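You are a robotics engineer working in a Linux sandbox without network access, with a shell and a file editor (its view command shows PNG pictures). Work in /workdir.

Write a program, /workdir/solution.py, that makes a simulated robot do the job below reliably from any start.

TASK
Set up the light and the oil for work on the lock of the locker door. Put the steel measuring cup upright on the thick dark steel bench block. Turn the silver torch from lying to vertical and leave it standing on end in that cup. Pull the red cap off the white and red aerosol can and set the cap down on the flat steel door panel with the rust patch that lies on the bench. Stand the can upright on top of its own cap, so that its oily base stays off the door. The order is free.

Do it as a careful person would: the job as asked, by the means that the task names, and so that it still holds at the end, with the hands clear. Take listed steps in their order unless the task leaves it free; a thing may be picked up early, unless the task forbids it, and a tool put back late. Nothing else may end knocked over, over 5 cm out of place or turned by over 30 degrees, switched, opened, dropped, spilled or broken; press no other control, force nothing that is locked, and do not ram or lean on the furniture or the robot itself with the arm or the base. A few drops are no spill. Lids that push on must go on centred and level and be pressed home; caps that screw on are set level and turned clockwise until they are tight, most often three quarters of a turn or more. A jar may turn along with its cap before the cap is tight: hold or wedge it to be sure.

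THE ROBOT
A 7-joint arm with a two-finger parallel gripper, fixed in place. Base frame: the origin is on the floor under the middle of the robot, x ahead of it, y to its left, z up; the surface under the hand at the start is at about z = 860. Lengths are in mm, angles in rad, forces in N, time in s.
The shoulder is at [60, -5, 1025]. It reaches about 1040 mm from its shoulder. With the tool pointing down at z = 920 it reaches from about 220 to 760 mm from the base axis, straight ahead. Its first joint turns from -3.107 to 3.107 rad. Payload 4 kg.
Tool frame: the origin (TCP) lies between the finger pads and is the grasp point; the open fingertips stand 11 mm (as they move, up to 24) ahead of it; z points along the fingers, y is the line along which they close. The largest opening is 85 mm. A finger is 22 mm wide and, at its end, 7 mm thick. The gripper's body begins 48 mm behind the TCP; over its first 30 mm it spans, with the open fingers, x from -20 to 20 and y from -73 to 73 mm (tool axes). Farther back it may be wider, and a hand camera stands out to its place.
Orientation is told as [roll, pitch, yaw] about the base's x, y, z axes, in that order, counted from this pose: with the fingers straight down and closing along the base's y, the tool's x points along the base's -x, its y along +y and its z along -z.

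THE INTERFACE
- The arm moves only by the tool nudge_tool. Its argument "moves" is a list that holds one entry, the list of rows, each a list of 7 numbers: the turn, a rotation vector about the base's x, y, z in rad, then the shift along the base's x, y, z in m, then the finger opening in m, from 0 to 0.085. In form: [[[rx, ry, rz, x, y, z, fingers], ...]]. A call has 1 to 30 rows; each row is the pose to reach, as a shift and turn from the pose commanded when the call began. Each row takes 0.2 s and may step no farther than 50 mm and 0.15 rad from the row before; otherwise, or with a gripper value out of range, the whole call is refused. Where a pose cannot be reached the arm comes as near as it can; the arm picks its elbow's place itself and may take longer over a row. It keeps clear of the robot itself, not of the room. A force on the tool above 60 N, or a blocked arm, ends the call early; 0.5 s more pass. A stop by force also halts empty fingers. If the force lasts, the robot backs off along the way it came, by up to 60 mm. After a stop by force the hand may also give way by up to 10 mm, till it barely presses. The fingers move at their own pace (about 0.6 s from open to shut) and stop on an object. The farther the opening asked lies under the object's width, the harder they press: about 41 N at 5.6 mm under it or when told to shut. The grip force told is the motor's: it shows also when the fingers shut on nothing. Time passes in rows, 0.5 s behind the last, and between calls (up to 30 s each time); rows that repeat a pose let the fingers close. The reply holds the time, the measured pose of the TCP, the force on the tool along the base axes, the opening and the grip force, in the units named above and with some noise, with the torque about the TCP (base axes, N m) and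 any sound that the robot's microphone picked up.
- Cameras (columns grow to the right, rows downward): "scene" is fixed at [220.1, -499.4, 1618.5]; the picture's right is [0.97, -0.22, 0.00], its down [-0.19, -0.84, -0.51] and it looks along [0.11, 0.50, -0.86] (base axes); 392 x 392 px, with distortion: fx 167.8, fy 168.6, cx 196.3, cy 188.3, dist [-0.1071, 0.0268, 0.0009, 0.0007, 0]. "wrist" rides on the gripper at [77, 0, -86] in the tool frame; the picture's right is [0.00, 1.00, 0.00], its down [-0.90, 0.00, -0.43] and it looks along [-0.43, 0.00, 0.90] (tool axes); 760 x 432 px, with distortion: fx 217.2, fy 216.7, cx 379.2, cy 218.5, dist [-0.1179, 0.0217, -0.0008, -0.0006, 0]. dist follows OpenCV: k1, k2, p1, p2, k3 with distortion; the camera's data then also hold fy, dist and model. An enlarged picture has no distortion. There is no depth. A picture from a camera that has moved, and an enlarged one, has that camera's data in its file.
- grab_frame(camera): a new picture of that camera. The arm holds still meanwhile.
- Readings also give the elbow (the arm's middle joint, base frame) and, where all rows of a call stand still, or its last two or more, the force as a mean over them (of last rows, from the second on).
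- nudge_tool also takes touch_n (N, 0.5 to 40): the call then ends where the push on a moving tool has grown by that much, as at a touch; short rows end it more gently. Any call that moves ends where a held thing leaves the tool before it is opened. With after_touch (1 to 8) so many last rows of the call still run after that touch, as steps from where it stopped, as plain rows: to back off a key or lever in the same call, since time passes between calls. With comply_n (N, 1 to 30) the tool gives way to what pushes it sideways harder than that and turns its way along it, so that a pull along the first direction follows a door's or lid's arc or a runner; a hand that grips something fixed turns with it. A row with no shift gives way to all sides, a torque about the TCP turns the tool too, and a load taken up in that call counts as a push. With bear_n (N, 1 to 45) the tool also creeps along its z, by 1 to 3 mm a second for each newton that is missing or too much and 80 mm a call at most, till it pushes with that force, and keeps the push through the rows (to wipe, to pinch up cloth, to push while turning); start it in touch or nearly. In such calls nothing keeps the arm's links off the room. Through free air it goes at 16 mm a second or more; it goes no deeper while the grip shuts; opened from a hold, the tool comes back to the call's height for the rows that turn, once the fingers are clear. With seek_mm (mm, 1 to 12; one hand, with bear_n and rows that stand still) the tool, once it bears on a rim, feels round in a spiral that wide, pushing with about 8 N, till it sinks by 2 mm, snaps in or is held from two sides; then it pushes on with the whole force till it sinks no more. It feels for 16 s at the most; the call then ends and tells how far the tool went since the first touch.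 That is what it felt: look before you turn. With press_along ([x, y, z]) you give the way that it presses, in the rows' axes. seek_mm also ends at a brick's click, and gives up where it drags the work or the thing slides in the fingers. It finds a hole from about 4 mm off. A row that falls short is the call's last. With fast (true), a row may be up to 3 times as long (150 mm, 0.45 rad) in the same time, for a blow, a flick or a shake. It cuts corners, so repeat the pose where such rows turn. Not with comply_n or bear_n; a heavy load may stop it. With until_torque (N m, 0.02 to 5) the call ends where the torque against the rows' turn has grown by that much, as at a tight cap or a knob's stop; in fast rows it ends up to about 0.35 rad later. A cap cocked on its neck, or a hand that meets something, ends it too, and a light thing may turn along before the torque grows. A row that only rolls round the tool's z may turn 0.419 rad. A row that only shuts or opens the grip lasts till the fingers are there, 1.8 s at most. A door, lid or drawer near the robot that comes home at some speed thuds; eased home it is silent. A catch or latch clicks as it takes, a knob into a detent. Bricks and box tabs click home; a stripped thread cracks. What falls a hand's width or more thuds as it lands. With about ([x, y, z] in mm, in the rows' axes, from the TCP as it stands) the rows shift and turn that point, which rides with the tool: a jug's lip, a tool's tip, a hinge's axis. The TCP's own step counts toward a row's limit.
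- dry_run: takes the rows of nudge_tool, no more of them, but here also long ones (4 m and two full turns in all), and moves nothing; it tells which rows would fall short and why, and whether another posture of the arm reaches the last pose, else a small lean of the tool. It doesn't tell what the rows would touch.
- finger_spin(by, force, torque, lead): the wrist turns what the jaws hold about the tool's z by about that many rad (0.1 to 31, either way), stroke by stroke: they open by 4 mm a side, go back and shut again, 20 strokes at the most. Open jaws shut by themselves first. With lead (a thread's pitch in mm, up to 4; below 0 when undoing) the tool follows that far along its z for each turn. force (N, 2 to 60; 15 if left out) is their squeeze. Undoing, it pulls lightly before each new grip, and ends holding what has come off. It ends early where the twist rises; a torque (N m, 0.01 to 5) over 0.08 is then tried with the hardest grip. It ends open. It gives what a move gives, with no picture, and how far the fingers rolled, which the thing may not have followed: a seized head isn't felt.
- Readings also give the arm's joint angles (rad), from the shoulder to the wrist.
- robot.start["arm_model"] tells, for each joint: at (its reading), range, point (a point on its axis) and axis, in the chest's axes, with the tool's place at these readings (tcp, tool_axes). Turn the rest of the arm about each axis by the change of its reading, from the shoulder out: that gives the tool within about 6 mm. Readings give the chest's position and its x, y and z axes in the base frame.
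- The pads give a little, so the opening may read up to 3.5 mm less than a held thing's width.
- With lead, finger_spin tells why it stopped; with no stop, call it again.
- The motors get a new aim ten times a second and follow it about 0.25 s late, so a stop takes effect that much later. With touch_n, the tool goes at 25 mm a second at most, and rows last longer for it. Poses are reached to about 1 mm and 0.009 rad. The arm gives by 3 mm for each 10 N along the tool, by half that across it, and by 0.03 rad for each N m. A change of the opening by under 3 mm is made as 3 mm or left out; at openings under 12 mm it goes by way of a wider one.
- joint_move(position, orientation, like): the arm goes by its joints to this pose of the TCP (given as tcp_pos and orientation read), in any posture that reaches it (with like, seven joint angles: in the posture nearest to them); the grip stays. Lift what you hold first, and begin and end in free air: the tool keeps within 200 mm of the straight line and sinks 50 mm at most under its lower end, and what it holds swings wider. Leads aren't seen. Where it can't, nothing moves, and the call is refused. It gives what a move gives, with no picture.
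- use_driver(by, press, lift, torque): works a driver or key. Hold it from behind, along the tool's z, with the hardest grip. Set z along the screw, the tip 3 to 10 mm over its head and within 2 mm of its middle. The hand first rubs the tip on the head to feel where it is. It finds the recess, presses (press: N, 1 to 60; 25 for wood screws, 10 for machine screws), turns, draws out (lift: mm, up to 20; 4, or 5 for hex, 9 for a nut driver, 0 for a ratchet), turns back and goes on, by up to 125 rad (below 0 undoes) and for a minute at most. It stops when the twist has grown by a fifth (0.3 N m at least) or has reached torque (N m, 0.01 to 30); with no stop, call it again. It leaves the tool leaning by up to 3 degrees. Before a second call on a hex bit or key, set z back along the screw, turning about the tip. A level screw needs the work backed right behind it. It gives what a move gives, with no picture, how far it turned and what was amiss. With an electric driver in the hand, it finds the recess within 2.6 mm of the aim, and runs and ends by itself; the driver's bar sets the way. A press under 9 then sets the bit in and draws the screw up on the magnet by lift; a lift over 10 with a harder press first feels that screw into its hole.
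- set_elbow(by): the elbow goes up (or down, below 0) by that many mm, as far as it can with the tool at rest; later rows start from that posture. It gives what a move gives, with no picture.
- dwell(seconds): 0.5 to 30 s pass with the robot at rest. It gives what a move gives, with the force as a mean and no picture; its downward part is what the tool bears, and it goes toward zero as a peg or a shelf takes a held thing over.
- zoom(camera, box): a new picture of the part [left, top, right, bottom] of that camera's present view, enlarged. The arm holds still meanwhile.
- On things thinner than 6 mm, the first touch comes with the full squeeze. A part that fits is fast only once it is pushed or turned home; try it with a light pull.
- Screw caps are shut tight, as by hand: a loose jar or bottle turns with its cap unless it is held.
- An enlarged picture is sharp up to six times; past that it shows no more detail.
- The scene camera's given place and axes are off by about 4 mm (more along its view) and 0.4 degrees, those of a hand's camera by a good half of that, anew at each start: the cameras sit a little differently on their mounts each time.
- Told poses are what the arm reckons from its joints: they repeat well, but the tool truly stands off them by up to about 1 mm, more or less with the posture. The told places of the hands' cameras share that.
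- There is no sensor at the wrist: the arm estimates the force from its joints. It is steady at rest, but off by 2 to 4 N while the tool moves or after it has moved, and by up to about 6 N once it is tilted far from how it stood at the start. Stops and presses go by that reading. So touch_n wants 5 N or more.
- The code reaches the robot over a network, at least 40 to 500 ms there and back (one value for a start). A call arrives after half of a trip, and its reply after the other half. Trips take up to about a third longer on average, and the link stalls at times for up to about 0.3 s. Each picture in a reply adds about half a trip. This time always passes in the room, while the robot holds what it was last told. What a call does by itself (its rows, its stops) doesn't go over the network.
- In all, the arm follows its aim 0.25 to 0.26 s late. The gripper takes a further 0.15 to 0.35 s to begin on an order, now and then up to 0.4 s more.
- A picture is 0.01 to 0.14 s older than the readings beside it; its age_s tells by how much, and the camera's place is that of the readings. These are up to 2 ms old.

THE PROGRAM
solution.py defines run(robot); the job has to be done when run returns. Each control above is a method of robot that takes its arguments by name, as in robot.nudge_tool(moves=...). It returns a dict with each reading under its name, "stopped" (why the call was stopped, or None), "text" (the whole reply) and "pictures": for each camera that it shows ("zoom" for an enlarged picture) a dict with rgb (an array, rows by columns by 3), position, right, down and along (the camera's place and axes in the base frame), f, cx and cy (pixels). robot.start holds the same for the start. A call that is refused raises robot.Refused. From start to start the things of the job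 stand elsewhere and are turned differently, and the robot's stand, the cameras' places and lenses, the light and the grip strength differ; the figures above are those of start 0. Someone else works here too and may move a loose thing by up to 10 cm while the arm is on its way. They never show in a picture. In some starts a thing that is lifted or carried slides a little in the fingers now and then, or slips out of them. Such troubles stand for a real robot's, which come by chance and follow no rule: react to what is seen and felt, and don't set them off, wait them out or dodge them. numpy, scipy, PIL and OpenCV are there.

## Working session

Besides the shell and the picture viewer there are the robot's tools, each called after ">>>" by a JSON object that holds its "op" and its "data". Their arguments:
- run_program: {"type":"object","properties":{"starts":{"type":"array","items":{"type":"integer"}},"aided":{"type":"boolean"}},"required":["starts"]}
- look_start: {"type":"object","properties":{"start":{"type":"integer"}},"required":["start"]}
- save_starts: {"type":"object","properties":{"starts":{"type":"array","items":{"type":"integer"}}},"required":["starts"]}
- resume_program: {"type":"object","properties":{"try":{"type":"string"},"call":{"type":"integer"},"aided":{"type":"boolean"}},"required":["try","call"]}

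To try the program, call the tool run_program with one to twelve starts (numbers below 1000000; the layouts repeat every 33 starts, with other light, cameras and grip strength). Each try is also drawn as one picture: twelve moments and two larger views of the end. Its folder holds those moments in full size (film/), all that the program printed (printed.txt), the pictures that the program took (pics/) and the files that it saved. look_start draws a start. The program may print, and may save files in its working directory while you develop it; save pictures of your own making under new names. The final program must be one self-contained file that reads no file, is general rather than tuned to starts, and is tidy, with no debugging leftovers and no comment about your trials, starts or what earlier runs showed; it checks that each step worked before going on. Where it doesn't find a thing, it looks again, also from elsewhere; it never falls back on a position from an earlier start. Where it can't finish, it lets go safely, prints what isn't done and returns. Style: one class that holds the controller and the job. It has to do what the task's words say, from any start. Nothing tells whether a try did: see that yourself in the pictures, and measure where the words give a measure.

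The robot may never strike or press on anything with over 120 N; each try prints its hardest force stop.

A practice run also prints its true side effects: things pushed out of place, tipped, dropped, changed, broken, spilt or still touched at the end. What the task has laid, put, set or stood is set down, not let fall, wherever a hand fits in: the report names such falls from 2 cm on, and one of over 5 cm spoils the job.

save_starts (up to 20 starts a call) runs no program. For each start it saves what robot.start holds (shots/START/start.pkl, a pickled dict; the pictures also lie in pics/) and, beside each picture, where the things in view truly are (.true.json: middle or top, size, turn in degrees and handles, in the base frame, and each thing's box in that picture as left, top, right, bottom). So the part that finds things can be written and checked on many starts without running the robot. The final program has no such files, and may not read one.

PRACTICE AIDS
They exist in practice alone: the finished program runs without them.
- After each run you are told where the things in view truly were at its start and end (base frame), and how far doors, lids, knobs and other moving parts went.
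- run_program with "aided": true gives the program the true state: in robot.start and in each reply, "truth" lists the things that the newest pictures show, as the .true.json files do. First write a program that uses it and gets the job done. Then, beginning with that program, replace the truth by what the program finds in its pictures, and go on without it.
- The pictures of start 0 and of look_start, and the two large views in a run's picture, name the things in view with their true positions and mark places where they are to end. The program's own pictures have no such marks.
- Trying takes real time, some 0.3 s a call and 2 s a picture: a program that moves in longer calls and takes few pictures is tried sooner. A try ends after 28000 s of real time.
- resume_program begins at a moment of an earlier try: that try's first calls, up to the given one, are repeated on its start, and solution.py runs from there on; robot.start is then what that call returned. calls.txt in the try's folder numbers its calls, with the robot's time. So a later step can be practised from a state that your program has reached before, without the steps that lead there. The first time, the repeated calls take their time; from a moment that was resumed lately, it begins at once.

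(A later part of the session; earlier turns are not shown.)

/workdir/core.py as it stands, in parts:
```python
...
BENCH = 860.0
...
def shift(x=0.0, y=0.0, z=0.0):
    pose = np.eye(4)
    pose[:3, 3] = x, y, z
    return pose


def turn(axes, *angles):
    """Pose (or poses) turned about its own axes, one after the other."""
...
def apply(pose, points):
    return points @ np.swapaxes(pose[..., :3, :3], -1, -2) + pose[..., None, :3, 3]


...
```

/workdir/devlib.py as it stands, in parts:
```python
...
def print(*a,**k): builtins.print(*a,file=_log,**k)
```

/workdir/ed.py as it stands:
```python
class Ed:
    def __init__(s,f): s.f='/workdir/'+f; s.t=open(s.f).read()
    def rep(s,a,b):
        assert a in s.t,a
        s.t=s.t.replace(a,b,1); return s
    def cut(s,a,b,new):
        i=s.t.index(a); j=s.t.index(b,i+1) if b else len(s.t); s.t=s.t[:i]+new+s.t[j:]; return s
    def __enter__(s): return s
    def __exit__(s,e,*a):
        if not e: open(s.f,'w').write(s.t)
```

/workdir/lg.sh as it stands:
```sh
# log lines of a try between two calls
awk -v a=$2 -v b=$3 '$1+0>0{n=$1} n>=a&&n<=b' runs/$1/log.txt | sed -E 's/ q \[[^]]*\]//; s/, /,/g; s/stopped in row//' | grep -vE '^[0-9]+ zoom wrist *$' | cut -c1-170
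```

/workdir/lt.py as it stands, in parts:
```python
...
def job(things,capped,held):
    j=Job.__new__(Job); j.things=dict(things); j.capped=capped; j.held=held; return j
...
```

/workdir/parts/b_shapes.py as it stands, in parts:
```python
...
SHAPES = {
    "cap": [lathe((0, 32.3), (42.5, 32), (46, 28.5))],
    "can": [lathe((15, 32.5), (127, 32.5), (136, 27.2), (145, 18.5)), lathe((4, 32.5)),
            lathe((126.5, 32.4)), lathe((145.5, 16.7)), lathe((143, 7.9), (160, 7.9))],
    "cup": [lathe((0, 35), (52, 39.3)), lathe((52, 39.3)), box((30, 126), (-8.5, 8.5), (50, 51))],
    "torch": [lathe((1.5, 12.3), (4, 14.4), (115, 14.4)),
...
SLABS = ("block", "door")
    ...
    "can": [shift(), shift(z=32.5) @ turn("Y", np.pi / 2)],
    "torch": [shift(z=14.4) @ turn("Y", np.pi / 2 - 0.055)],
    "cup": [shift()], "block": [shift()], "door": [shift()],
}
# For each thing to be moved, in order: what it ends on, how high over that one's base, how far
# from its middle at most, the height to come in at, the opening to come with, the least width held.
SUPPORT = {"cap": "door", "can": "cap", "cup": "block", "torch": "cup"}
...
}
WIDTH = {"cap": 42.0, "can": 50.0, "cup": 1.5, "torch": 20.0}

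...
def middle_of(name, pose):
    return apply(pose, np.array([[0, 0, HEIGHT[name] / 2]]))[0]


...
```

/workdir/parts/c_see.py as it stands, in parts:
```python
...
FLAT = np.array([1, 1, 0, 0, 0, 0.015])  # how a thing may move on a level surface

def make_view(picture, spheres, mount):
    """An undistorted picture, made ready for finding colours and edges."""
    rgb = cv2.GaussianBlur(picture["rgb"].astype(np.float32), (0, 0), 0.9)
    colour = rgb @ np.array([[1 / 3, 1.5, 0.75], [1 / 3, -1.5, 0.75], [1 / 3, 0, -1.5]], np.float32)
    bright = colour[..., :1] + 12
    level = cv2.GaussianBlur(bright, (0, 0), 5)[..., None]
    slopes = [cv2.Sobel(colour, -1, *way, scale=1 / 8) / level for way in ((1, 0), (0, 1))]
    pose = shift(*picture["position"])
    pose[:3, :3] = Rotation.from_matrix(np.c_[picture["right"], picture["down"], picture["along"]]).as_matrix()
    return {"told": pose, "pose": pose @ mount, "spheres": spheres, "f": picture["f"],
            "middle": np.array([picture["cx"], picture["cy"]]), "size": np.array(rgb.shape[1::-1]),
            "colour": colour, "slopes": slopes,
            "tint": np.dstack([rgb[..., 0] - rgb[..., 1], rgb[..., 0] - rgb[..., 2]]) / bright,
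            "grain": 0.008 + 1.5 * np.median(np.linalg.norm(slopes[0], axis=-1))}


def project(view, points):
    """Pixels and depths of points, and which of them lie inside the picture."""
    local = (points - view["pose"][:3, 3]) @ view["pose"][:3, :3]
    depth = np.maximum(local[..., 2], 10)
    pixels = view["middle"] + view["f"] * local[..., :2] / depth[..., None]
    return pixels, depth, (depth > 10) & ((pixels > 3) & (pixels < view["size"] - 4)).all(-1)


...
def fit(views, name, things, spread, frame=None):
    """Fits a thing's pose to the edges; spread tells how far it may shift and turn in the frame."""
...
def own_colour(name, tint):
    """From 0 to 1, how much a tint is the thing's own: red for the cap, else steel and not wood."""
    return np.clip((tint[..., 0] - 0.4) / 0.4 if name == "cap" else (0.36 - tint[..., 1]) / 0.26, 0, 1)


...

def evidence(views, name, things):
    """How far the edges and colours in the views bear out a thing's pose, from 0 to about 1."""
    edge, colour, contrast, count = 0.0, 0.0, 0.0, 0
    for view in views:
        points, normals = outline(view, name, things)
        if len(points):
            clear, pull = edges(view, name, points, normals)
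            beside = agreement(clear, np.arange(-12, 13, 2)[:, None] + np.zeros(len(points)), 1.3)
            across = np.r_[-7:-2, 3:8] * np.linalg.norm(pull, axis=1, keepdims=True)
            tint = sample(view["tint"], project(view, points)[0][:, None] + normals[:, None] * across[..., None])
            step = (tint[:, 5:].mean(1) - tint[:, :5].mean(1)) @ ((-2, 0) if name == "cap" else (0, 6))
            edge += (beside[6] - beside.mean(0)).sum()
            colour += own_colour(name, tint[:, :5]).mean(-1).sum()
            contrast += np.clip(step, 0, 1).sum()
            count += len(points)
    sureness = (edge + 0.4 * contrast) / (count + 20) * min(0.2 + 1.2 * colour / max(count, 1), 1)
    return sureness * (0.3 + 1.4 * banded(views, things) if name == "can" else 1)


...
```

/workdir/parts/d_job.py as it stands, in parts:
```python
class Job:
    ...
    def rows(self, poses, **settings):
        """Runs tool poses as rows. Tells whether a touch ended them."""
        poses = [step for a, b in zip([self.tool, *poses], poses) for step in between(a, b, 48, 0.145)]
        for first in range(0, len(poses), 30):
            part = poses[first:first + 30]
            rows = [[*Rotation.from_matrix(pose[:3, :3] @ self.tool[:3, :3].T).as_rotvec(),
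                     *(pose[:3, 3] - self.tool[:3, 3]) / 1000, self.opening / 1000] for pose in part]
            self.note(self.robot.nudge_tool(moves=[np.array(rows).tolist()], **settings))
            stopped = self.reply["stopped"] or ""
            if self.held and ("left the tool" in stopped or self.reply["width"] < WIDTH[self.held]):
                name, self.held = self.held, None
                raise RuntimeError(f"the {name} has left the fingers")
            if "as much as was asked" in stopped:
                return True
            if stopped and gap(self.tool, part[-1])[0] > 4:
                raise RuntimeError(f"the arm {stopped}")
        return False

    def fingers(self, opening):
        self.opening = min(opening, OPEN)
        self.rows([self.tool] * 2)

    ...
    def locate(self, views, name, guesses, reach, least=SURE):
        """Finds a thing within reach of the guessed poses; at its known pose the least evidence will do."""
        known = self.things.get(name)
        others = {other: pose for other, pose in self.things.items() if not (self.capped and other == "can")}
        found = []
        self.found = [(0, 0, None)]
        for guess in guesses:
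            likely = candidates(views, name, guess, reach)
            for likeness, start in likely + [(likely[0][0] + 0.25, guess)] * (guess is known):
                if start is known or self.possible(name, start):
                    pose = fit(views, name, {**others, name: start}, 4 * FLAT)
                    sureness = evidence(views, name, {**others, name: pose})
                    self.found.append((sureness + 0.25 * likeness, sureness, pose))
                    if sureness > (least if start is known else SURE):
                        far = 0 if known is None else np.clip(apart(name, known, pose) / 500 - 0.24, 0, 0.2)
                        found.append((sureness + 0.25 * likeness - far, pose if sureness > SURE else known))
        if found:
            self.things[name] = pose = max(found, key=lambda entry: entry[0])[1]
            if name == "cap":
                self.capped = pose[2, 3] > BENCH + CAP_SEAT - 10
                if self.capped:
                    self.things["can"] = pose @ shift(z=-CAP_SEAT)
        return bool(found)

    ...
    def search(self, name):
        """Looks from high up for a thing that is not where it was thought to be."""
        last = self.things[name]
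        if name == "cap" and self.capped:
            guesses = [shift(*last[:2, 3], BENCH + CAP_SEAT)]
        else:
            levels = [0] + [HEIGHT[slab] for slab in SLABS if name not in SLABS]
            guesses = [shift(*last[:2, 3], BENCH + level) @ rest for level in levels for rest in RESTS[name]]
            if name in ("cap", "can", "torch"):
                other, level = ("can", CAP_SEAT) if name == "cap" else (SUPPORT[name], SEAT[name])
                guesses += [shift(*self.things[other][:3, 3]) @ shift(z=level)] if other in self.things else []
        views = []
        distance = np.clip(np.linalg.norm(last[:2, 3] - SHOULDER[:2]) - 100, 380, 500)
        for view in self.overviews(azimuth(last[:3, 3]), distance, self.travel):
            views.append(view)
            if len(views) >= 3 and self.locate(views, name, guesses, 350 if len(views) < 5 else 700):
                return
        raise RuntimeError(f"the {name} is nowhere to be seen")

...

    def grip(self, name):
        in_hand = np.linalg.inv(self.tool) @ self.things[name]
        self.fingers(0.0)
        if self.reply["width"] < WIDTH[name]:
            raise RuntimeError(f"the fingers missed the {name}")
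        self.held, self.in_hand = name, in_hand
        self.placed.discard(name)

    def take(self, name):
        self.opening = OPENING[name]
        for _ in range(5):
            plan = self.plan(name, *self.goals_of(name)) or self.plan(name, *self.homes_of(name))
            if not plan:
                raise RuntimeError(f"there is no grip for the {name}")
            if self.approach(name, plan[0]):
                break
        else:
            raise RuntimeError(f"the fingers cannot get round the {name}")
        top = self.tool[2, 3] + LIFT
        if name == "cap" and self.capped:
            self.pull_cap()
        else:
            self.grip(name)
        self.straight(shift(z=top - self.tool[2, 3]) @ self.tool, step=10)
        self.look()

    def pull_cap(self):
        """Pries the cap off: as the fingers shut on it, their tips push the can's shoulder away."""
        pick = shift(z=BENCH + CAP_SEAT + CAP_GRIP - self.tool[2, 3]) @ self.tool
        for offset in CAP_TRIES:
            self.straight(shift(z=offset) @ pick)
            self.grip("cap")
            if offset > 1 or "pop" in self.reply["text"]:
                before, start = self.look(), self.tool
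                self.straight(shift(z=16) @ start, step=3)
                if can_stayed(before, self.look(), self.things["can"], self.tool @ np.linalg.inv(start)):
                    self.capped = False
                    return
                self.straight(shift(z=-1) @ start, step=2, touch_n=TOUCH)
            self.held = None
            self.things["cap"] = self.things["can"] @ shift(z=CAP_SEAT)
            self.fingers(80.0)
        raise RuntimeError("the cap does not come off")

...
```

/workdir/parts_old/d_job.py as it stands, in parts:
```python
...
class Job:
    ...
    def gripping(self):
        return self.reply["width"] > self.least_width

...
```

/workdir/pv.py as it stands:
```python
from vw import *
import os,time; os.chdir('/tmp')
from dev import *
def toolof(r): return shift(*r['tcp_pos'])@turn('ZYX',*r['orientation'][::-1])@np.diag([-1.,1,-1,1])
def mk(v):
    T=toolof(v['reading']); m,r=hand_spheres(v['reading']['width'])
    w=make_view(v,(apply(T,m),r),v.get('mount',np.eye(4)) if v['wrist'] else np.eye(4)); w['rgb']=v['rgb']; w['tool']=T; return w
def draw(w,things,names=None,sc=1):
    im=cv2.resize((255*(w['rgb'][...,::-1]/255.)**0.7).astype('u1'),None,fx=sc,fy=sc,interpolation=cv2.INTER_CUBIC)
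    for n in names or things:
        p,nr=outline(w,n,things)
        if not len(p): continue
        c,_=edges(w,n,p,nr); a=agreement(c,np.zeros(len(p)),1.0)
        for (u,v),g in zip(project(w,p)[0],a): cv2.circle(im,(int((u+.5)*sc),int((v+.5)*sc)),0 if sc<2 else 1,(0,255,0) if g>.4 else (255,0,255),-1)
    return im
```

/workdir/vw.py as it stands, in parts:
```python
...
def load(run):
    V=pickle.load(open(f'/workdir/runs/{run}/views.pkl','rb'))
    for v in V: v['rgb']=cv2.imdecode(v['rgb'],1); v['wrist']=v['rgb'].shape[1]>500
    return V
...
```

View /workdir/v/a.png

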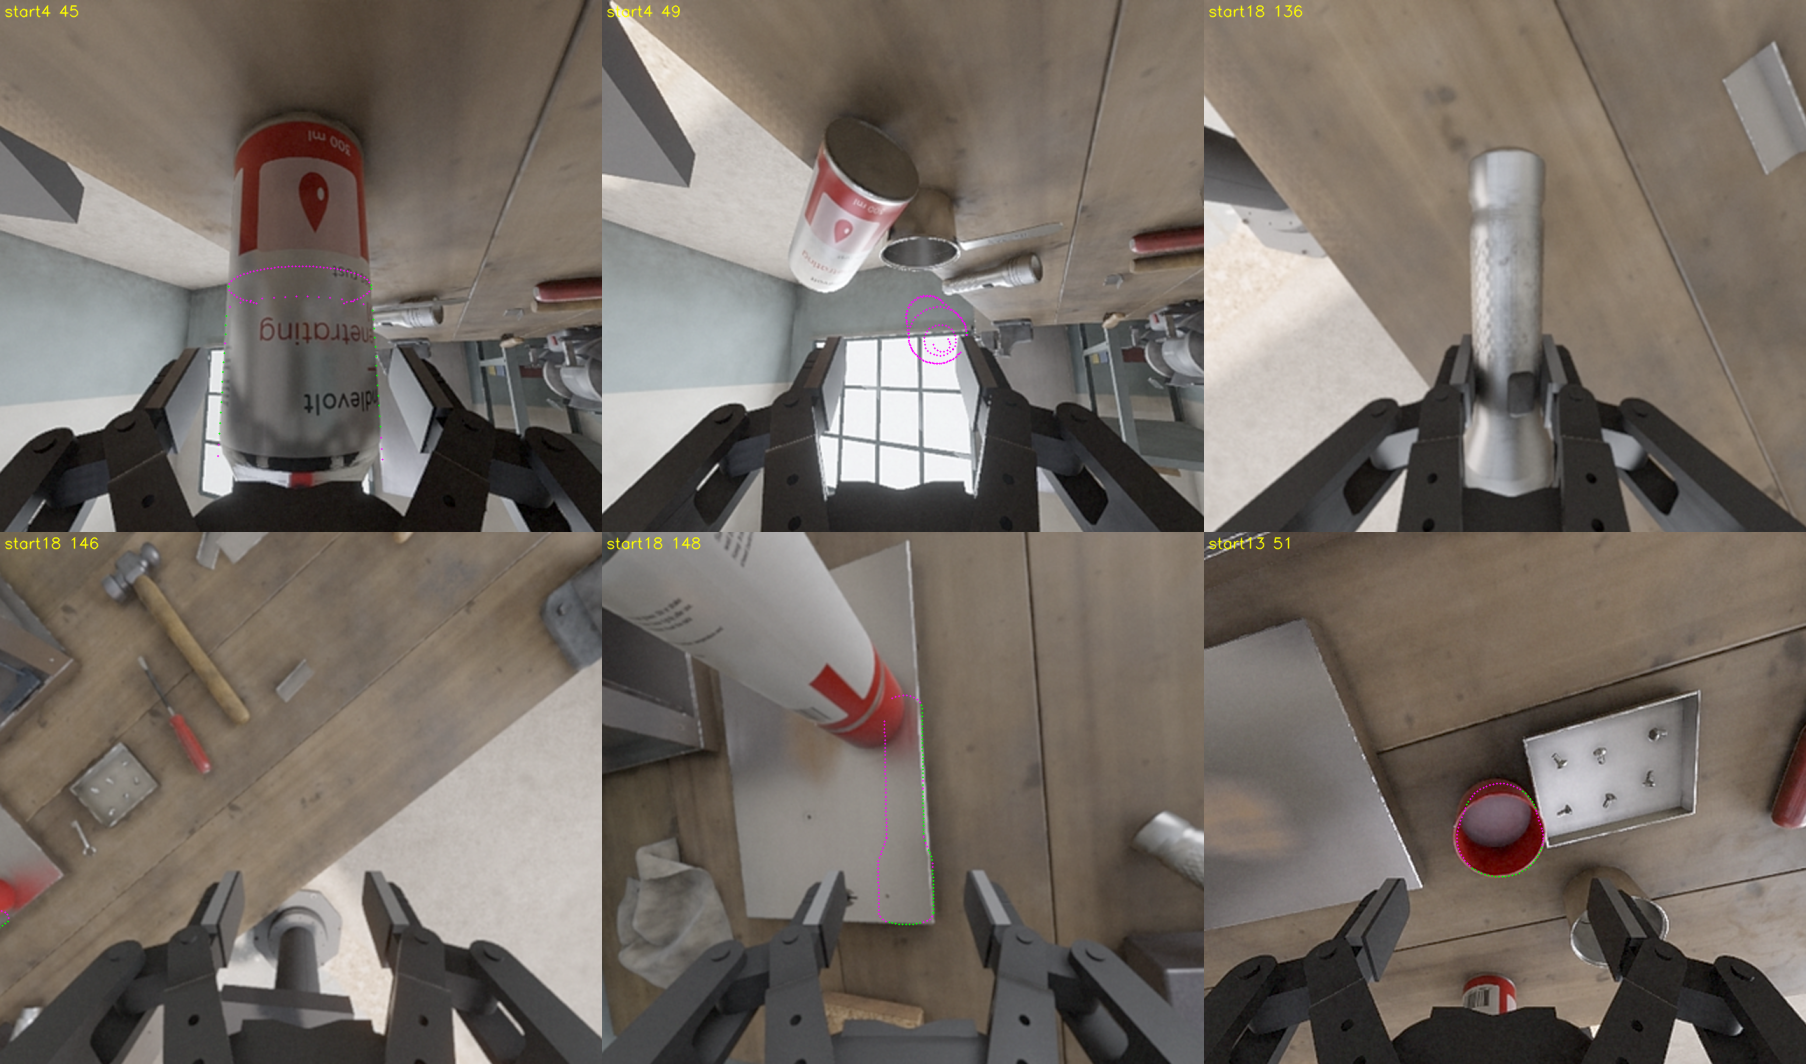

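```bash
cd /workdir && python - <<'E'
from ed import Ed
with Ed('parts/b_shapes.py') as e:
    e.rep('WIDTH = {"cap": 42.0, "can": 50.0, "cup": 1.5, "torch": 20.0}','SHUT = {"cap": 57.0, "can": 57.5, "cup": 0.0, "torch": 21.0}')
    e.rep('the opening to come with, the least width held.','the opening to come with and that to hold it with.')
    e.rep('''    "torch": [shift(z=14.4) @ turn("Y", np.pi / 2 - 0.055)],''','''    "torch": [shift(z=14.4) @ turn("Y", np.pi / 2 - 0.055)],''')
    e.rep('''# For each thing to be moved''','''LEANS = [   # the torch with one end on the bench and the other on something else
    shift(z=low) @ turn("Y", np.pi / 2 - slope)
    for low, slope in ((13, 0.25), (12, 0.5), (55, -0.2), (97, -0.48))]
# For each thing to be moved''')
with Ed('parts/c_see.py') as e:
    e.rep('''            edge += (beside[6] - beside.mean(0)).sum()
            colour += own_colour(name, tint[:, :5]).mean(-1).sum()
            contrast += np.clip(step, 0, 1).sum()
''','''            own = ~on_slab_edge(view, points, things) if name in SUPPORT else np.ones(len(points))
            edge += own @ (beside[6] - beside.mean(0))
            colour += own_colour(name, tint[:, :5]).mean(-1).sum()
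            contrast += own @ np.clip(step, 0, 1)
''')
    e.rep('''def evidence(views''','''def on_slab_edge(view, points, things):
    """Which points fall on the outline of the door or the block in a view."""
    pixels, near = project(view, points)[0], np.zeros(len(points), bool)
    for slab in set(SLABS) & set(things):
        corners, depth, _ = project(view, apply(things[slab], SHAPES[slab][0]))
        if depth.min() > 10:
            hull = cv2.convexHull(corners.astype(np.float32))
            near |= np.abs([cv2.pointPolygonTest(hull, pixel.tolist(), True) for pixel in pixels]) < 2
    return near


def evidence(views''')
with Ed('parts/d_job.py') as e:
    e.rep('''            if self.held and ("left the tool" in stopped or self.reply["width"] < WIDTH[self.held]):''','''            if self.held and ("left the tool" in stopped or not self.gripping(self.held)):''')
    e.rep('''    def fingers(self''','''    def gripping(self, name):
        return self.reply["width"] > SHUT[name] + 1.5 and self.reply["grasp_force"] > 8

    def fingers(self''')
    e.rep('''    def grip(self, name):
        in_hand = np.linalg.inv(self.tool) @ self.things[name]
        self.fingers(0.0)
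        if self.reply["width"] < WIDTH[name]:''','''    def grip(self, name, opening):
        in_hand = np.linalg.inv(self.tool) @ self.things[name]
        self.fingers(opening)
        if not self.gripping(name):''')
    e.rep('''            self.pull_cap()
        else:
            self.grip(name)
''','''            self.pull_cap()
            self.opening = SHUT[name]
        else:
            self.grip(name, SHUT[name])
''')
    e.rep('self.grip("cap")','self.grip("cap", 0.0)')
    e.rep('''                    pose = fit(views, name, {**others, name: start}, 4 * FLAT)
                    sureness = evidence(views, name, {**others, name: pose})
''','''                    leaning = len(views) > 1 and name == "torch" and 0.1 < abs(start[2, 2]) < 0.7
                    pose = fit(views, name, {**others, name: start}, 4 * (FREE if leaning else FLAT))
                    sureness = evidence(views, name, {**others, name: pose}) - 0.05 * leaning
''')
    e.rep('''            if name in ("cap", "can", "torch"):
                other, level''','''            guesses += [shift(*last[:2, 3], BENCH) @ lean for lean in LEANS if name == "torch"]
            if name in ("cap", "can", "torch"):
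                other, level''')
with Ed('parts/c_see.py') as e:
    e.rep('''

def make_view''','''FREE = np.array([1, 1, 1, 0.015, 0.015, 0.015])


def make_view''')
    e.rep('surface\nFREE','surface\nFREE')
E
sh build.sh; sed -n 1,8p parts/c_see.py
cat > st.py <<'E'
# offline test of search on the saved views of a try: run name firstcall count
from pv import *
from lt import job
for a in sys.argv[1:]:
    run,name,c0,cnt=a.split(':'); V=[v for v in load(run) if v['wrist'] and v['kind']=='zoom' and v['call']>=int(c0)][:int(cnt)]
    j=job(V[0]['things'],False,None); W=[mk(v) for v in V]; j.overviews=lambda *a:iter(W); j.travel=None; t=time.time()
    T=[v['truth'][name] for v in V if name in v['truth']]
    try: j.search(name); r='found'
    except RuntimeError: r='none'
    print(a,r,'%.0fs'%(time.time()-t),'true',T and (T[-1]['centre'],T[-1]['yaw'],T[-1]['tilt']))
    for s,e,P in sorted(j.found,key=lambda e:-e[0])[:4]:
        if P is not None: print('   %.2f %.2f'%(s,e),middle_of(name,P).round(),P[:3,2].round(2))
    pickle.dump(j.things,open('/tmp/st.pkl','wb'))
E
sh lg.sh 023_start18 139 148 | cut -c1-80; python st.py 023_start18:torch:141:3
```

```text
OFFSETS = np.arange(-26, 26.1, 0.5)     # where edges are sought across an outline, in pixels
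FLAT = np.array([1, 1, 0, 0, 0, 0.015])  # how a thing may move on a level surface
FREE = np.array([1, 1, 1, 0.015, 0.015, 0.015])


def make_view(picture, spheres, mount):
139 t231 go recover fingers [231,538,1161.5] F [2,-3,5] w 57.7 0  
140 t233 go recover straight [289,512,1219.2] F [0,-4,5] w 57.7 0  
141 t237  search overviews travel [368,389,1229.7] F [2,-1,-2] w 57.7 0  
143 t240  search overviews travel [570,248,1230.8] F [0,-3,-1] w 57.7 0  
145 t242  search overviews travel [623,57,1230.2] F [2,0,-2] w 57.7 0  
  SEE recover.search torch 0.37 m0.03 err [204.8,96.8,20.0] 45 WRONG 
147 t250 take approach travel [315,644,994.4] F [1,-1,-3] w 57.7 0  
  SEE take.approach torch 0.37 m0.13 err [207.3,96.4,20.0] 44 WRONG 
023_start18:torch:141:3 none 3s true ([156.0, 530.0, 912.0], 175.0, 73)
   0.22 0.07 [362. 627. 899.] [-0.64  0.77  0.05]
   0.17 0.03 [564. 641. 899.] [ 0.63 -0.77  0.05]
```

```bash
cd /workdir && cat build.sh && wc -l parts/*.py core.py && cat parts/a_head.py parts/b_shapes.py
```

```text
cd /workdir; cat parts/[a-z]_*.py > core.py
   105 parts/a_head.py
   116 parts/b_shapes.py
   264 parts/c_see.py
   566 parts/d_job.py
  1051 core.py
  2102 total
"""Sets up the torch and the oil can for work on the locker door.

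Lengths are in mm and angles in rad. A pose is a 4 x 4 matrix in the base frame.
"""
import cv2
import numpy as np
from scipy.ndimage import gaussian_filter1d
from scipy.spatial.transform import Rotation

BENCH = 860.0
SHOULDER = np.array([60.0, 0.0, 1025.0])
UPPER_ARM, FOREARM, HAND = 420.8, 314.4, 309.5
JOINT_LOW = np.array([-2.9, -0.6, 0.17, -2.6, 0.25, -2.85])    # without the elbow's swivel
JOINT_HIGH = np.array([2.9, 2.0, 2.45, 2.6, 2.0, 2.85])
OPEN = 85.0
TOUCH = 6.0
LIFT = 62.0         # how far a thing is raised before it is carried
CLUTTER = 40.0      # height that small things on the bench may have
TO_CABINET = 315.0  # free room from the middle of the door panel to the cabinet on its left
TO_LOCKER = 140.0   # and to the locker box behind it
SURE = 0.36         # the evidence from which a thing counts as found
FAINT = 0.12        # and that which will do where it is known to be


def shift(x=0.0, y=0.0, z=0.0):
    pose = np.eye(4)
    pose[:3, 3] = x, y, z
    return pose


def turn(axes, *angles):
    """Pose (or poses) turned about its own axes, one after the other."""
    pose = np.eye(4)
    for axis, angle in zip(axes, angles):
        i, j = {"X": (1, 2), "Y": (2, 0), "Z": (0, 1)}[axis]
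        step = np.tile(np.eye(4), np.shape(angle) + (1, 1))
        step[..., i, i] = step[..., j, j] = np.cos(angle)
        step[..., j, i] = np.sin(angle)
        step[..., i, j] = -np.sin(angle)
        pose = pose @ step
    return pose


def facing(heading, tilt=0.0):
    """Tool pointing down, swung by tilt towards heading, with the camera on that side."""
    return turn("ZYZ", heading, np.pi - tilt, np.pi)


def apply(pose, points):
    return points @ np.swapaxes(pose[..., :3, :3], -1, -2) + pose[..., None, :3, 3]


def twisted(twist):
    """The pose that is shifted by the first three numbers and turned by the last three."""
    return shift(*twist[:3]) @ turn("XYZ", *twist[3:])


def around(count):
    return np.arange(count) * 2 * np.pi / count


def azimuth(point):
    return np.arctan2(point[1] - SHOULDER[1], point[0] - SHOULDER[0])


def gap(a, b):
    """Shift and turn between two poses."""
    return (np.linalg.norm(a[:3, 3] - b[:3, 3]),
            Rotation.from_matrix(a[:3, :3] @ b[:3, :3].T).magnitude())


def between(a, b, step, angle):
    """Even steps from one pose to another, none longer than step or turning more than angle."""
    count = int(np.max(np.divide(gap(a, b), (step, angle)))) + 1
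    swing = Rotation.from_matrix(a[:3, :3].T @ b[:3, :3]).as_rotvec()
    shares = np.arange(1, count + 1) / count
    poses = a + shares[:, None, None] * (b - a)
    poses[:, :3, :3] = a[:3, :3] @ Rotation.from_rotvec(shares[:, None] * swing).as_matrix()
    return list(poses)


def level(pose):
    """The turn of a pose about the vertical alone."""
    return turn("Z", np.arctan2(pose[1, 0], pose[0, 0]))


def joints_of(poses):
    """The six joint angles that reach the poses with the elbow straight up."""
    wrist = poses[..., :3, 3] - HAND * poses[..., :3, 2] - SHOULDER
    cosine = ((wrist ** 2).sum(-1) - UPPER_ARM ** 2 - FOREARM ** 2) / (2 * UPPER_ARM * FOREARM)
    base = np.arctan2(wrist[..., 1], wrist[..., 0])
    elbow = np.arccos(np.clip(cosine, -1, 1))
    shoulder = (np.arctan2(np.hypot(wrist[..., 0], wrist[..., 1]), wrist[..., 2])
                - np.arctan2(FOREARM * np.sin(elbow), UPPER_ARM + FOREARM * np.cos(elbow)))
    rest = np.swapaxes(turn("ZY", base, shoulder + elbow), -1, -2) @ poses
    return np.stack([base, shoulder, elbow, -np.arctan2(rest[..., 1, 2], rest[..., 0, 2]),
                     np.arccos(np.clip(rest[..., 2, 2], -1, 1)),
                     -np.arctan2(-rest[..., 2, 1], rest[..., 2, 0])], -1)


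def pose_of(joints):
    base, shoulder, elbow, twist, bend, roll = np.moveaxis(joints, -1, 0)
    return (shift(*SHOULDER) @ turn("ZY", base, shoulder) @ shift(z=UPPER_ARM)
            @ turn("Y", elbow) @ shift(z=FOREARM)
            @ turn("ZYZ", -twist, bend, np.pi - roll) @ shift(z=HAND))


def lathe(*profile):
    """A convex round part, from pairs of height and radius. One pair gives a ring."""
    return np.array([(r * np.cos(a), r * np.sin(a), z) for z, r in profile for a in around(48)])


def box(xs, ys, zs):
    return np.array([(x, y, z) for x in xs for y in ys for z in zs], float)


# Each thing is a list of convex parts, with its origin in the middle of its base.
SHAPES = {
    "cap": [lathe((0, 32.3), (42.5, 32), (46, 28.5))],
    "can": [lathe((15, 32.5), (127, 32.5), (136, 27.2), (145, 18.5)), lathe((4, 32.5)),
            lathe((126.5, 32.4)), lathe((145.5, 16.7)), lathe((143, 7.9), (160, 7.9))],
    "cup": [lathe((0, 35), (52, 39.3)), lathe((52, 39.3)), box((30, 126), (-8.5, 8.5), (50, 51))],
    "torch": [lathe((1.5, 12.3), (4, 14.4), (115, 14.4)),
              lathe((95, 11), (122, 21.2), (162.5, 21.3), (165, 19.8))],
    "block": [box((-79.4, 79.4), (-54.4, 54.4), (0, 50)), box((-79.4, 79.4), (-54.4, 54.4), (50,))],
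    "door": [box((-153.5, 153.5), (-100.5, 100.5), (19, 20))],
}
POINTS = {name: np.vstack(parts) for name, parts in SHAPES.items()}
HEIGHT = {name: points[:, 2].max() for name, points in POINTS.items()}
BAND = lathe((9.5, 32.5))   # the middle of the red band round the foot of the can
CAP_SEAT = 130.0    # height of the cap's edge on the can
CAP_GRIP = 16.3     # height of the TCP over that edge at which the fingertips bear on the can
CAP_TRIES = (-0.2, -0.7, 0.2, -0.4, -1.1, 4, 0.5, -0.1, -0.8, -1.5, -2.2, 4)   # offsets from that height
SLABS = ("block", "door")
RESTS = {   # the ways in which each thing may rest on a level surface
    "cap": [shift(), shift(z=32.2) @ turn("Y", np.pi / 2)],
    "can": [shift(), shift(z=32.5) @ turn("Y", np.pi / 2)],
    "torch": [shift(z=14.4) @ turn("Y", np.pi / 2 - 0.055)],
    "cup": [shift()], "block": [shift()], "door": [shift()],
}
LEANS = [   # the torch with one end on the bench and the other on something else
    shift(z=low) @ turn("Y", np.pi / 2 - slope)
    for low, slope in ((13, 0.25), (12, 0.5), (55, -0.2), (97, -0.48))]
# For each thing to be moved, in order: what it ends on, how high over that one's base, how far
# from its middle at most, the height to come in at, the opening to come with and that to hold it with.
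SUPPORT = {"cap": "door", "can": "cap", "cup": "block", "torch": "cup"}
SEAT = {"cap": 20.0, "can": 46.0, "cup": 50.0, "torch": 5.0}
PLAY = {"cap": (124, 71), "can": (6, 6), "cup": (45, 21), "torch": (23, 23)}
OVER = {"cap": 45.0, "can": 25.0, "cup": 30.0, "torch": 65.0}
OPENING = {"cap": OPEN, "can": OPEN, "cup": 34.0, "torch": 58.0}
SLACK = {   # how far a held thing may shift and turn between two looks, in the tool frame
    "can": np.array([5, 1.0, 5, 0.008, 0.05, 0.008]),
    "cup": np.array([5, 1.5, 5, 0.05, 0.05, 0.008]),
    "torch": np.array([5, 2.0, 4, 0.008, 0.05, 0.02]),
}
SHUT = {"cap": 57.0, "can": 57.5, "cup": 0.0, "torch": 21.0}


def upright(pose):
    return pose[2, 2] > 0.7


def middle_of(name, pose):
    return apply(pose, np.array([[0, 0, HEIGHT[name] / 2]]))[0]


def apart(name, a, b):
    """How far a thing has moved between two poses."""
    points = POINTS[name] if name in SLABS + ("cup",) else np.array([[0, 0, 0], [0, 0, HEIGHT[name]]])
    return np.linalg.norm(apply(a, points) - apply(b, points), axis=-1).max()


def hand_spheres(opening):
    """Middles and radii of spheres that fill the hand, in the tool frame."""
    half = opening / 2
    tip = 24.0 - 13.0 * (opening / OPEN) ** 2.5
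    side = [(x, half + 3.5, tip - back, 4.5) for x in (-7, 0, 7) for back in (4, 11)]
    side += [(x, half + 5, tip - back, 7) for x in (-5, 5) for back in (20, 30)]
    side += [(0, half + 12, tip - 44, 15), (0, 12 + 0.7 * half, -48, 20), (0, 32 + 0.65 * half, -62, 19),
             (87, 25, -106, 28), (58, 24, -165, 34)]
    middle = [(0, 0, -76, 30), (-40, 0, -92, 16), (-40, 0, -108, 16), (87, 0, -106, 28)]
    middle += [(0, 0, z, 48) for z in (-125, -170, -215, -260)] + [(0, 0, -310, 58)]
    spheres = np.array(middle + side + [(x, -y, z, r) for x, y, z, r in side], float)
    return spheres[:, :3], spheres[:, 3]


def distance_to(name, pose, points):
    """Distance of points from a thing; below zero inside it."""
    local = (points - pose[:3, 3]) @ pose[:3, :3]
    distance = np.inf
    for part in SHAPES[name]:
        low, high = part.min(0), part.max(0)
        if high[2] == low[2]:
            continue
        outside = np.abs(local - (low + high) / 2) - (high - low) / 2
        if len(part) > 8:
            radius = np.interp(local[..., 2], part[::48, 2], part[::48, 0])
            outside = np.stack([np.hypot(local[..., 0], local[..., 1]) - radius, outside[..., 2]], -1)
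        distance = np.minimum(distance, np.linalg.norm(np.maximum(outside, 0), axis=-1)
                              + np.minimum(outside.max(-1), 0))
    return distance


def hidden(eye, points, spheres, things):
    """Which points are hidden from the eye by spheres or things."""
    length = np.linalg.norm(points - eye, axis=-1, keepdims=True)
    rays = (points - eye) / length
    middles, radii = spheres[0] - eye, spheres[1]
    reach = (middles ** 2).sum(-1) - radii ** 2
    ahead = rays @ middles.T
    blocked = ((ahead ** 2 > reach) & (ahead > 0) & (ahead < length + radii / 2) & (reach > 300)).any(-1)
    for name, pose in things.items():
        way = points[..., None, :] - rays[..., None, :] * (length * np.geomspace(0.004, 0.9, 48))[..., None]
        blocked |= distance_to(name, pose, way).min(-1) < -0.7
    return blocked


def options(pairs):
    """Poses and their costs as two arrays."""
    poses, costs = zip(*pairs)
    return np.array(poses), np.array(costs, float)
```

```bash
cd /workdir && cat parts/c_see.py
```

```text
OFFSETS = np.arange(-26, 26.1, 0.5)     # where edges are sought across an outline, in pixels
FLAT = np.array([1, 1, 0, 0, 0, 0.015])  # how a thing may move on a level surface
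FREE = np.array([1, 1, 1, 0.015, 0.015, 0.015])


def make_view(picture, spheres, mount):
    """An undistorted picture, made ready for finding colours and edges."""
    rgb = cv2.GaussianBlur(picture["rgb"].astype(np.float32), (0, 0), 0.9)
    colour = rgb @ np.array([[1 / 3, 1.5, 0.75], [1 / 3, -1.5, 0.75], [1 / 3, 0, -1.5]], np.float32)
    bright = colour[..., :1] + 12
    level = cv2.GaussianBlur(bright, (0, 0), 5)[..., None]
    slopes = [cv2.Sobel(colour, -1, *way, scale=1 / 8) / level for way in ((1, 0), (0, 1))]
    pose = shift(*picture["position"])
    pose[:3, :3] = Rotation.from_matrix(np.c_[picture["right"], picture["down"], picture["along"]]).as_matrix()
    return {"told": pose, "pose": pose @ mount, "spheres": spheres, "f": picture["f"],
            "middle": np.array([picture["cx"], picture["cy"]]), "size": np.array(rgb.shape[1::-1]),
            "colour": colour, "slopes": slopes,
            "tint": np.dstack([rgb[..., 0] - rgb[..., 1], rgb[..., 0] - rgb[..., 2]]) / bright,
            "grain": 0.008 + 1.5 * np.median(np.linalg.norm(slopes[0], axis=-1))}


def project(view, points):
    """Pixels and depths of points, and which of them lie inside the picture."""
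    local = (points - view["pose"][:3, 3]) @ view["pose"][:3, :3]
    depth = np.maximum(local[..., 2], 10)
    pixels = view["middle"] + view["f"] * local[..., :2] / depth[..., None]
    return pixels, depth, (depth > 10) & ((pixels > 3) & (pixels < view["size"] - 4)).all(-1)


def sample(image, pixels):
    return cv2.remap(image, pixels.astype(np.float32), None, cv2.INTER_LINEAR, borderMode=cv2.BORDER_REPLICATE)


def visible(view, points, things):
    """Which of the points show in a view."""
    seen = project(view, points)[2]
    seen[seen] = ~hidden(view["pose"][:3, 3], points[seen], view["spheres"], things)
    return seen


def outline(view, name, things):
    """Visible points on a thing's outline, with the outward direction of each in the picture."""
    points, normals = [np.zeros((0, 3))], [np.zeros((0, 2))]
    for part in SHAPES[name]:
        corners = apply(things[name], part)
        pixels, depth, _ = project(view, corners)
        if depth.min() <= 10:
            corners, pixels = corners[depth > 10], pixels[depth > 10]
        if len(corners) < 3:
            continue
        hull = cv2.convexHull(pixels.astype(np.float32), returnPoints=False)[:, 0]
        hull = np.r_[hull, hull[0]]
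        sides = np.diff(pixels[hull], axis=0)
        lengths = np.linalg.norm(sides, axis=1) + 1e-9
        ends = np.r_[0, np.cumsum(lengths)]
        marks = np.arange(0, ends[-1] - 0.5, np.clip(ends[-1] / 100, 2.5, 12))
        side = np.searchsorted(ends, marks, "right") - 1
        points.append(np.stack([np.interp(marks, ends, column) for column in corners[hull].T], -1))
        normals.append(sides[side, ::-1] * (1, -1) / lengths[side, None])
    points, normals = np.vstack(points), np.vstack(normals)
    seen = visible(view, points, things)
    return points[seen], normals[seen]


def edges(view, name, points, normals):
    """For each outline point, how clear an edge lies at each offset across the outline."""
    pixels, depth, _ = project(view, points)
    spots = pixels[:, None] + normals[:, None] * OFFSETS[:, None]
    dx, dy = (sample(slope, spots) for slope in view["slopes"])
    nx, ny = normals.T[:, :, None, None]
    across, along = dx * nx + dy * ny, dy * nx - dx * ny
    red = across[..., 1]
    if name == "cap":
        across, along = np.minimum(across[..., 1:2], 0) / 2, along[..., 1:2] / 2
    across, along = (across ** 2).sum(-1), (along ** 2).sum(-1)
    clear = np.maximum(across - along, 0) / (across + along + view["grain"] ** 2)
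    if name != "cap":
        browner = gaussian_filter1d(sample(view["tint"], spots)[..., 1], 3.0, order=1)
        banding = np.clip(np.abs(red) * 12 - 0.4, 0, 1.2) * (name == "can")
        clear *= np.clip(0.75 + 20 * browner, 0.5, 1.0) + banding
    steep = gaussian_filter1d(across, 1.0)
    clear[:, 1:-1] *= (steep[:, 1:-1] >= steep[:, 2:]) & (steep[:, 1:-1] > steep[:, :-2])
    clear[:, [0, -1]] = 0
    slant = -((pixels - view["middle"]) * normals).sum(-1) / view["f"]
    pull = np.c_[normals, slant] @ view["pose"][:3, :3].T * (view["f"] / depth)[:, None]
    return clear, pull


def leverage(frame, points, pull):
    """How far outline points move across the outline for each shift and turn of a frame."""
    return np.hstack([pull @ frame[:3, :3], np.cross(points - frame[:3, 3], pull) @ frame[:3, :3]])


def agreement(clear, moves, width):
    """How well each outline point lies on an edge, once moved by so many pixels."""
    near = np.exp(-0.5 * ((OFFSETS[:, None] - OFFSETS) / width) ** 2)
    table = np.minimum(clear @ near, clear.max(-1, keepdims=True))
    columns = np.clip(np.rint((moves - OFFSETS[0]) * 2).astype(int), 0, len(OFFSETS) - 1)
    return table[np.arange(len(clear)), columns]


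def settle(effect, clear, search, width=1.5):
    """The mix of motions that best lays an outline on edges; effect tells what each one does."""
    best, random = np.zeros((1, effect.shape[1])), np.random.default_rng(0)
    for scale, blur in ((2.0, 3.0), (0.6, 2.0), (0.3, 1.5), (0.12, 1.0))[:4 * search]:
        steps = scale * random.normal(size=(1500, best.shape[1])) * random.random((1500, 1))
        trials = np.resize(best, steps.shape) + steps
        merit = agreement(clear, trials @ effect.T, blur).mean(-1) - 0.004 * (trials ** 2).sum(-1)
        best = trials[np.argsort(-merit)[:50]]
    mix = best[0]
    for width in np.geomspace(width, 1.0, 10):
        weights = clear * np.exp(-0.5 * ((OFFSETS - (effect @ mix)[:, None]) / width) ** 2)
        total = weights.sum(-1) + 1e-9
        trust = effect.T * total / (total + 0.2) / 4
        mix = np.linalg.solve(trust @ effect + np.eye(len(mix)), trust @ (weights @ OFFSETS / total))
    return mix


def fit(views, name, things, spread, frame=None):
    """Fits a thing's pose to the edges; spread tells how far it may shift and turn in the frame."""
    pose = things[name]
    if frame is None:
        frame = shift(*middle_of(name, pose))
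    for search in (True, True, False):
        effects, clears = [], []
        for view in views:
            points, normals = outline(view, name, {**things, name: pose})
            if len(points):
                clear, pull = edges(view, name, points, normals)
                effects.append(leverage(frame, points, pull) * spread)
                clears.append(clear)
        if sum(map(len, clears)) < 15:
            break
        mix = settle(np.vstack(effects), np.vstack(clears), search)
        pose = frame @ twisted(mix * spread) @ np.linalg.inv(frame) @ pose
        spread = spread * 0.6
    return pose


def calibrate(views, things):
    """Fits a camera's mounting error, and the places of the things, to its views."""
    things, mount = dict(things), np.linalg.inv(views[0]["told"]) @ views[0]["pose"]
    spread = np.array([2.5, 2.5, 2.5, 0.005, 0.005, 0.005])
    for width in (5.0, 3.0, 1.5, 1.2):
        effects, clears = [], []
        frames = {name: shift(*things[name][:3, 3]) for name in things}
        for view in views:
            view["pose"] = view["told"] @ mount
            for name in things:
                points, normals = outline(view, name, things)
                if len(points):
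                    clear, pull = edges(view, name, points, normals)
                    own = leverage(frames[name], points, pull) * 5 * FLAT
                    effects.append(np.hstack([-leverage(view["pose"], points, pull) * spread]
                                             + [own * (other == name) for other in things]))
                    clears.append(clear)
        if not effects:
            break
        mix = settle(np.vstack(effects), np.vstack(clears), False, width).reshape(-1, 6)
        mount = mount @ twisted(mix[0] * spread)
        for name, own in zip(things, mix[1:]):
            things[name] = frames[name] @ twisted(own * 5 * FLAT) @ np.linalg.inv(frames[name]) @ things[name]
    return mount, things


def own_colour(name, tint):
    """From 0 to 1, how much a tint is the thing's own: red for the cap, else steel and not wood."""
    return np.clip((tint[..., 0] - 0.4) / 0.4 if name == "cap" else (0.36 - tint[..., 1]) / 0.26, 0, 1)


def banded(views, things):
    """The share of the can's band that looks red; a half where too little of it shows."""
    band, red, area = apply(things["can"], BAND), 1.5, 3.0
    for view in views:
        pixels, upper = (project(view, band + things["can"][:3, 2] * up)[0] for up in (0, 5))
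        weights = np.clip(np.linalg.norm(upper - pixels, axis=1) - 2, 0, 1) * visible(view, band, things)
        red += weights @ own_colour("cap", sample(view["tint"], pixels[None])[0])
        area += weights.sum()
    return red / area


def on_slab_edge(view, points, things):
    """Which points fall on the outline of the door or the block in a view."""
    pixels, near = project(view, points)[0], np.zeros(len(points), bool)
    for slab in set(SLABS) & set(things):
        corners, depth, _ = project(view, apply(things[slab], SHAPES[slab][0]))
        if depth.min() > 10:
            hull = cv2.convexHull(corners.astype(np.float32))
            near |= np.abs([cv2.pointPolygonTest(hull, pixel.tolist(), True) for pixel in pixels]) < 2
    return near


def evidence(views, name, things):
    """How far the edges and colours in the views bear out a thing's pose, from 0 to about 1."""
    edge, colour, contrast, count = 0.0, 0.0, 0.0, 0
    for view in views:
        points, normals = outline(view, name, things)
        if len(points):
            clear, pull = edges(view, name, points, normals)
            beside = agreement(clear, np.arange(-12, 13, 2)[:, None] + np.zeros(len(points)), 1.3)
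            across = np.r_[-7:-2, 3:8] * np.linalg.norm(pull, axis=1, keepdims=True)
            tint = sample(view["tint"], project(view, points)[0][:, None] + normals[:, None] * across[..., None])
            step = (tint[:, 5:].mean(1) - tint[:, :5].mean(1)) @ ((-2, 0) if name == "cap" else (0, 6))
            own = ~on_slab_edge(view, points, things) if name in SUPPORT else np.ones(len(points))
            edge += own @ (beside[6] - beside.mean(0))
            colour += own_colour(name, tint[:, :5]).mean(-1).sum()
            contrast += own @ np.clip(step, 0, 1)
            count += len(points)
    sureness = (edge + 0.4 * contrast) / (count + 20) * min(0.2 + 1.2 * colour / max(count, 1), 1)
    return sureness * (0.3 + 1.4 * banded(views, things) if name == "can" else 1)


def can_stayed(before, after, can, lift):
    """Whether the can's side looks more as if it stood still between two views than as if it was lifted."""
    side = azimuth(before["pose"][:3, 3] - can[:3, 3] + SHOULDER) + np.linspace(-0.8, 0.8, 25)
    points = can[:3, 3] + np.array([[(32 * np.cos(a), 32 * np.sin(a), z) for a in side] for z in range(20, 122, 2)])
    first, stayed, lifted = (np.log(sample(view["colour"], project(view, spots)[0])[..., 0] + 12)
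                             for view, spots in ((before, points), (after, points), (after, apply(lift, points))))
    can_stayed.last = np.std(stayed - first), np.std(lifted - first)
    return np.std(stayed - first) < np.std(lifted - first)


def candidates(views, name, pose, reach, count=4):
    """Likely poses of a thing that rests as in the pose, found in a plan of the bench around it."""
    cell = 3.0 if reach < 300 else 4.0
    rest = shift(*-pose[:2, 3]) @ pose
    corners = apply(rest, POINTS[name])
    height = corners[:, 2].max() - 35 * (name == "can") if upright(pose) else corners[:, 2].mean()
    half = int(np.linalg.norm(corners[:, :2], axis=1).max() / cell) + 6
    steps = np.arange(-int(reach / cell) - half, int(reach / cell) + half + 1) * cell
    grid = np.stack(np.broadcast_arrays(pose[0, 3] + steps, pose[1, 3] + steps[:, None], height), -1)
    plan, weight = 0.0, 0.2
    for view in views:
        pixels, seen = project(view, grid)[0], visible(view, grid, {})
        colour = sample(view["colour"], pixels)
        dx, dy = (cv2.Sobel(colour, -1, *way, scale=1 / 8) / (colour[..., :1] + 12) for way in ((1, 0), (0, 1)))
        total = (dx ** 2 + dy ** 2).sum(-1) + 0.06 ** 2
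        plan = plan + seen[..., None] * np.dstack([(dx ** 2 - dy ** 2).sum(-1) / total, (2 * dx * dy).sum(-1) / total,
                                                   own_colour(name, sample(view["tint"], pixels)) - 0.5])
        weight = weight + seen[..., None]
    plan = (plan / weight).astype(np.float32)
    yaws = around(1 if name in ("cap", "can", "torch") and upright(pose) else 48)
    yaws, scores = yaws[:24] - np.pi / 2 if name in SLABS else yaws, []
    for yaw in yaws:
        mask = np.zeros((2 * half + 1,) * 2, np.uint8)
        for part in SHAPES[name]:
            flat = (apply(turn("Z", yaw) @ rest, part)[:, :2] / cell + half) * 16
            cv2.fillConvexPoly(mask, cv2.convexHull(flat.astype(np.int32)), 1, shift=4)
        ring = cv2.dilate(mask, cv2.getStructuringElement(cv2.MORPH_ELLIPSE, (9, 9))) - mask
        dy, dx = np.gradient(cv2.GaussianBlur(mask.astype(np.float32), (0, 0), 0.8))
        steep = np.hypot(dx, dy) + 1e-9
        kernels = ((dx ** 2 - dy ** 2) / steep / steep.sum(), 2 * dx * dy / steep / steep.sum(),
                   0.7 * (mask / mask.sum() - ring / ring.sum()))
        scores.append(sum(cv2.filter2D(plan[..., i], -1, kernel) for i, kernel in enumerate(kernels)))
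    scores = np.array(scores)[:, half:-half, half:-half]
    grid, found = grid[half:-half, half:-half], []
    for _ in range(count):
        index, row, column = np.unravel_index(scores.argmax(), scores.shape)
        found.append((scores.max(), shift(*grid[row, column, :2]) @ turn("Z", yaws[index]) @ rest))
        similar = np.cos(yaws - yaws[index]) > (-2 if name in SLABS else 0)
        scores[similar[:, None, None] & (np.linalg.norm(grid - grid[row, column], axis=-1) < 45)] = -9
    return found
```

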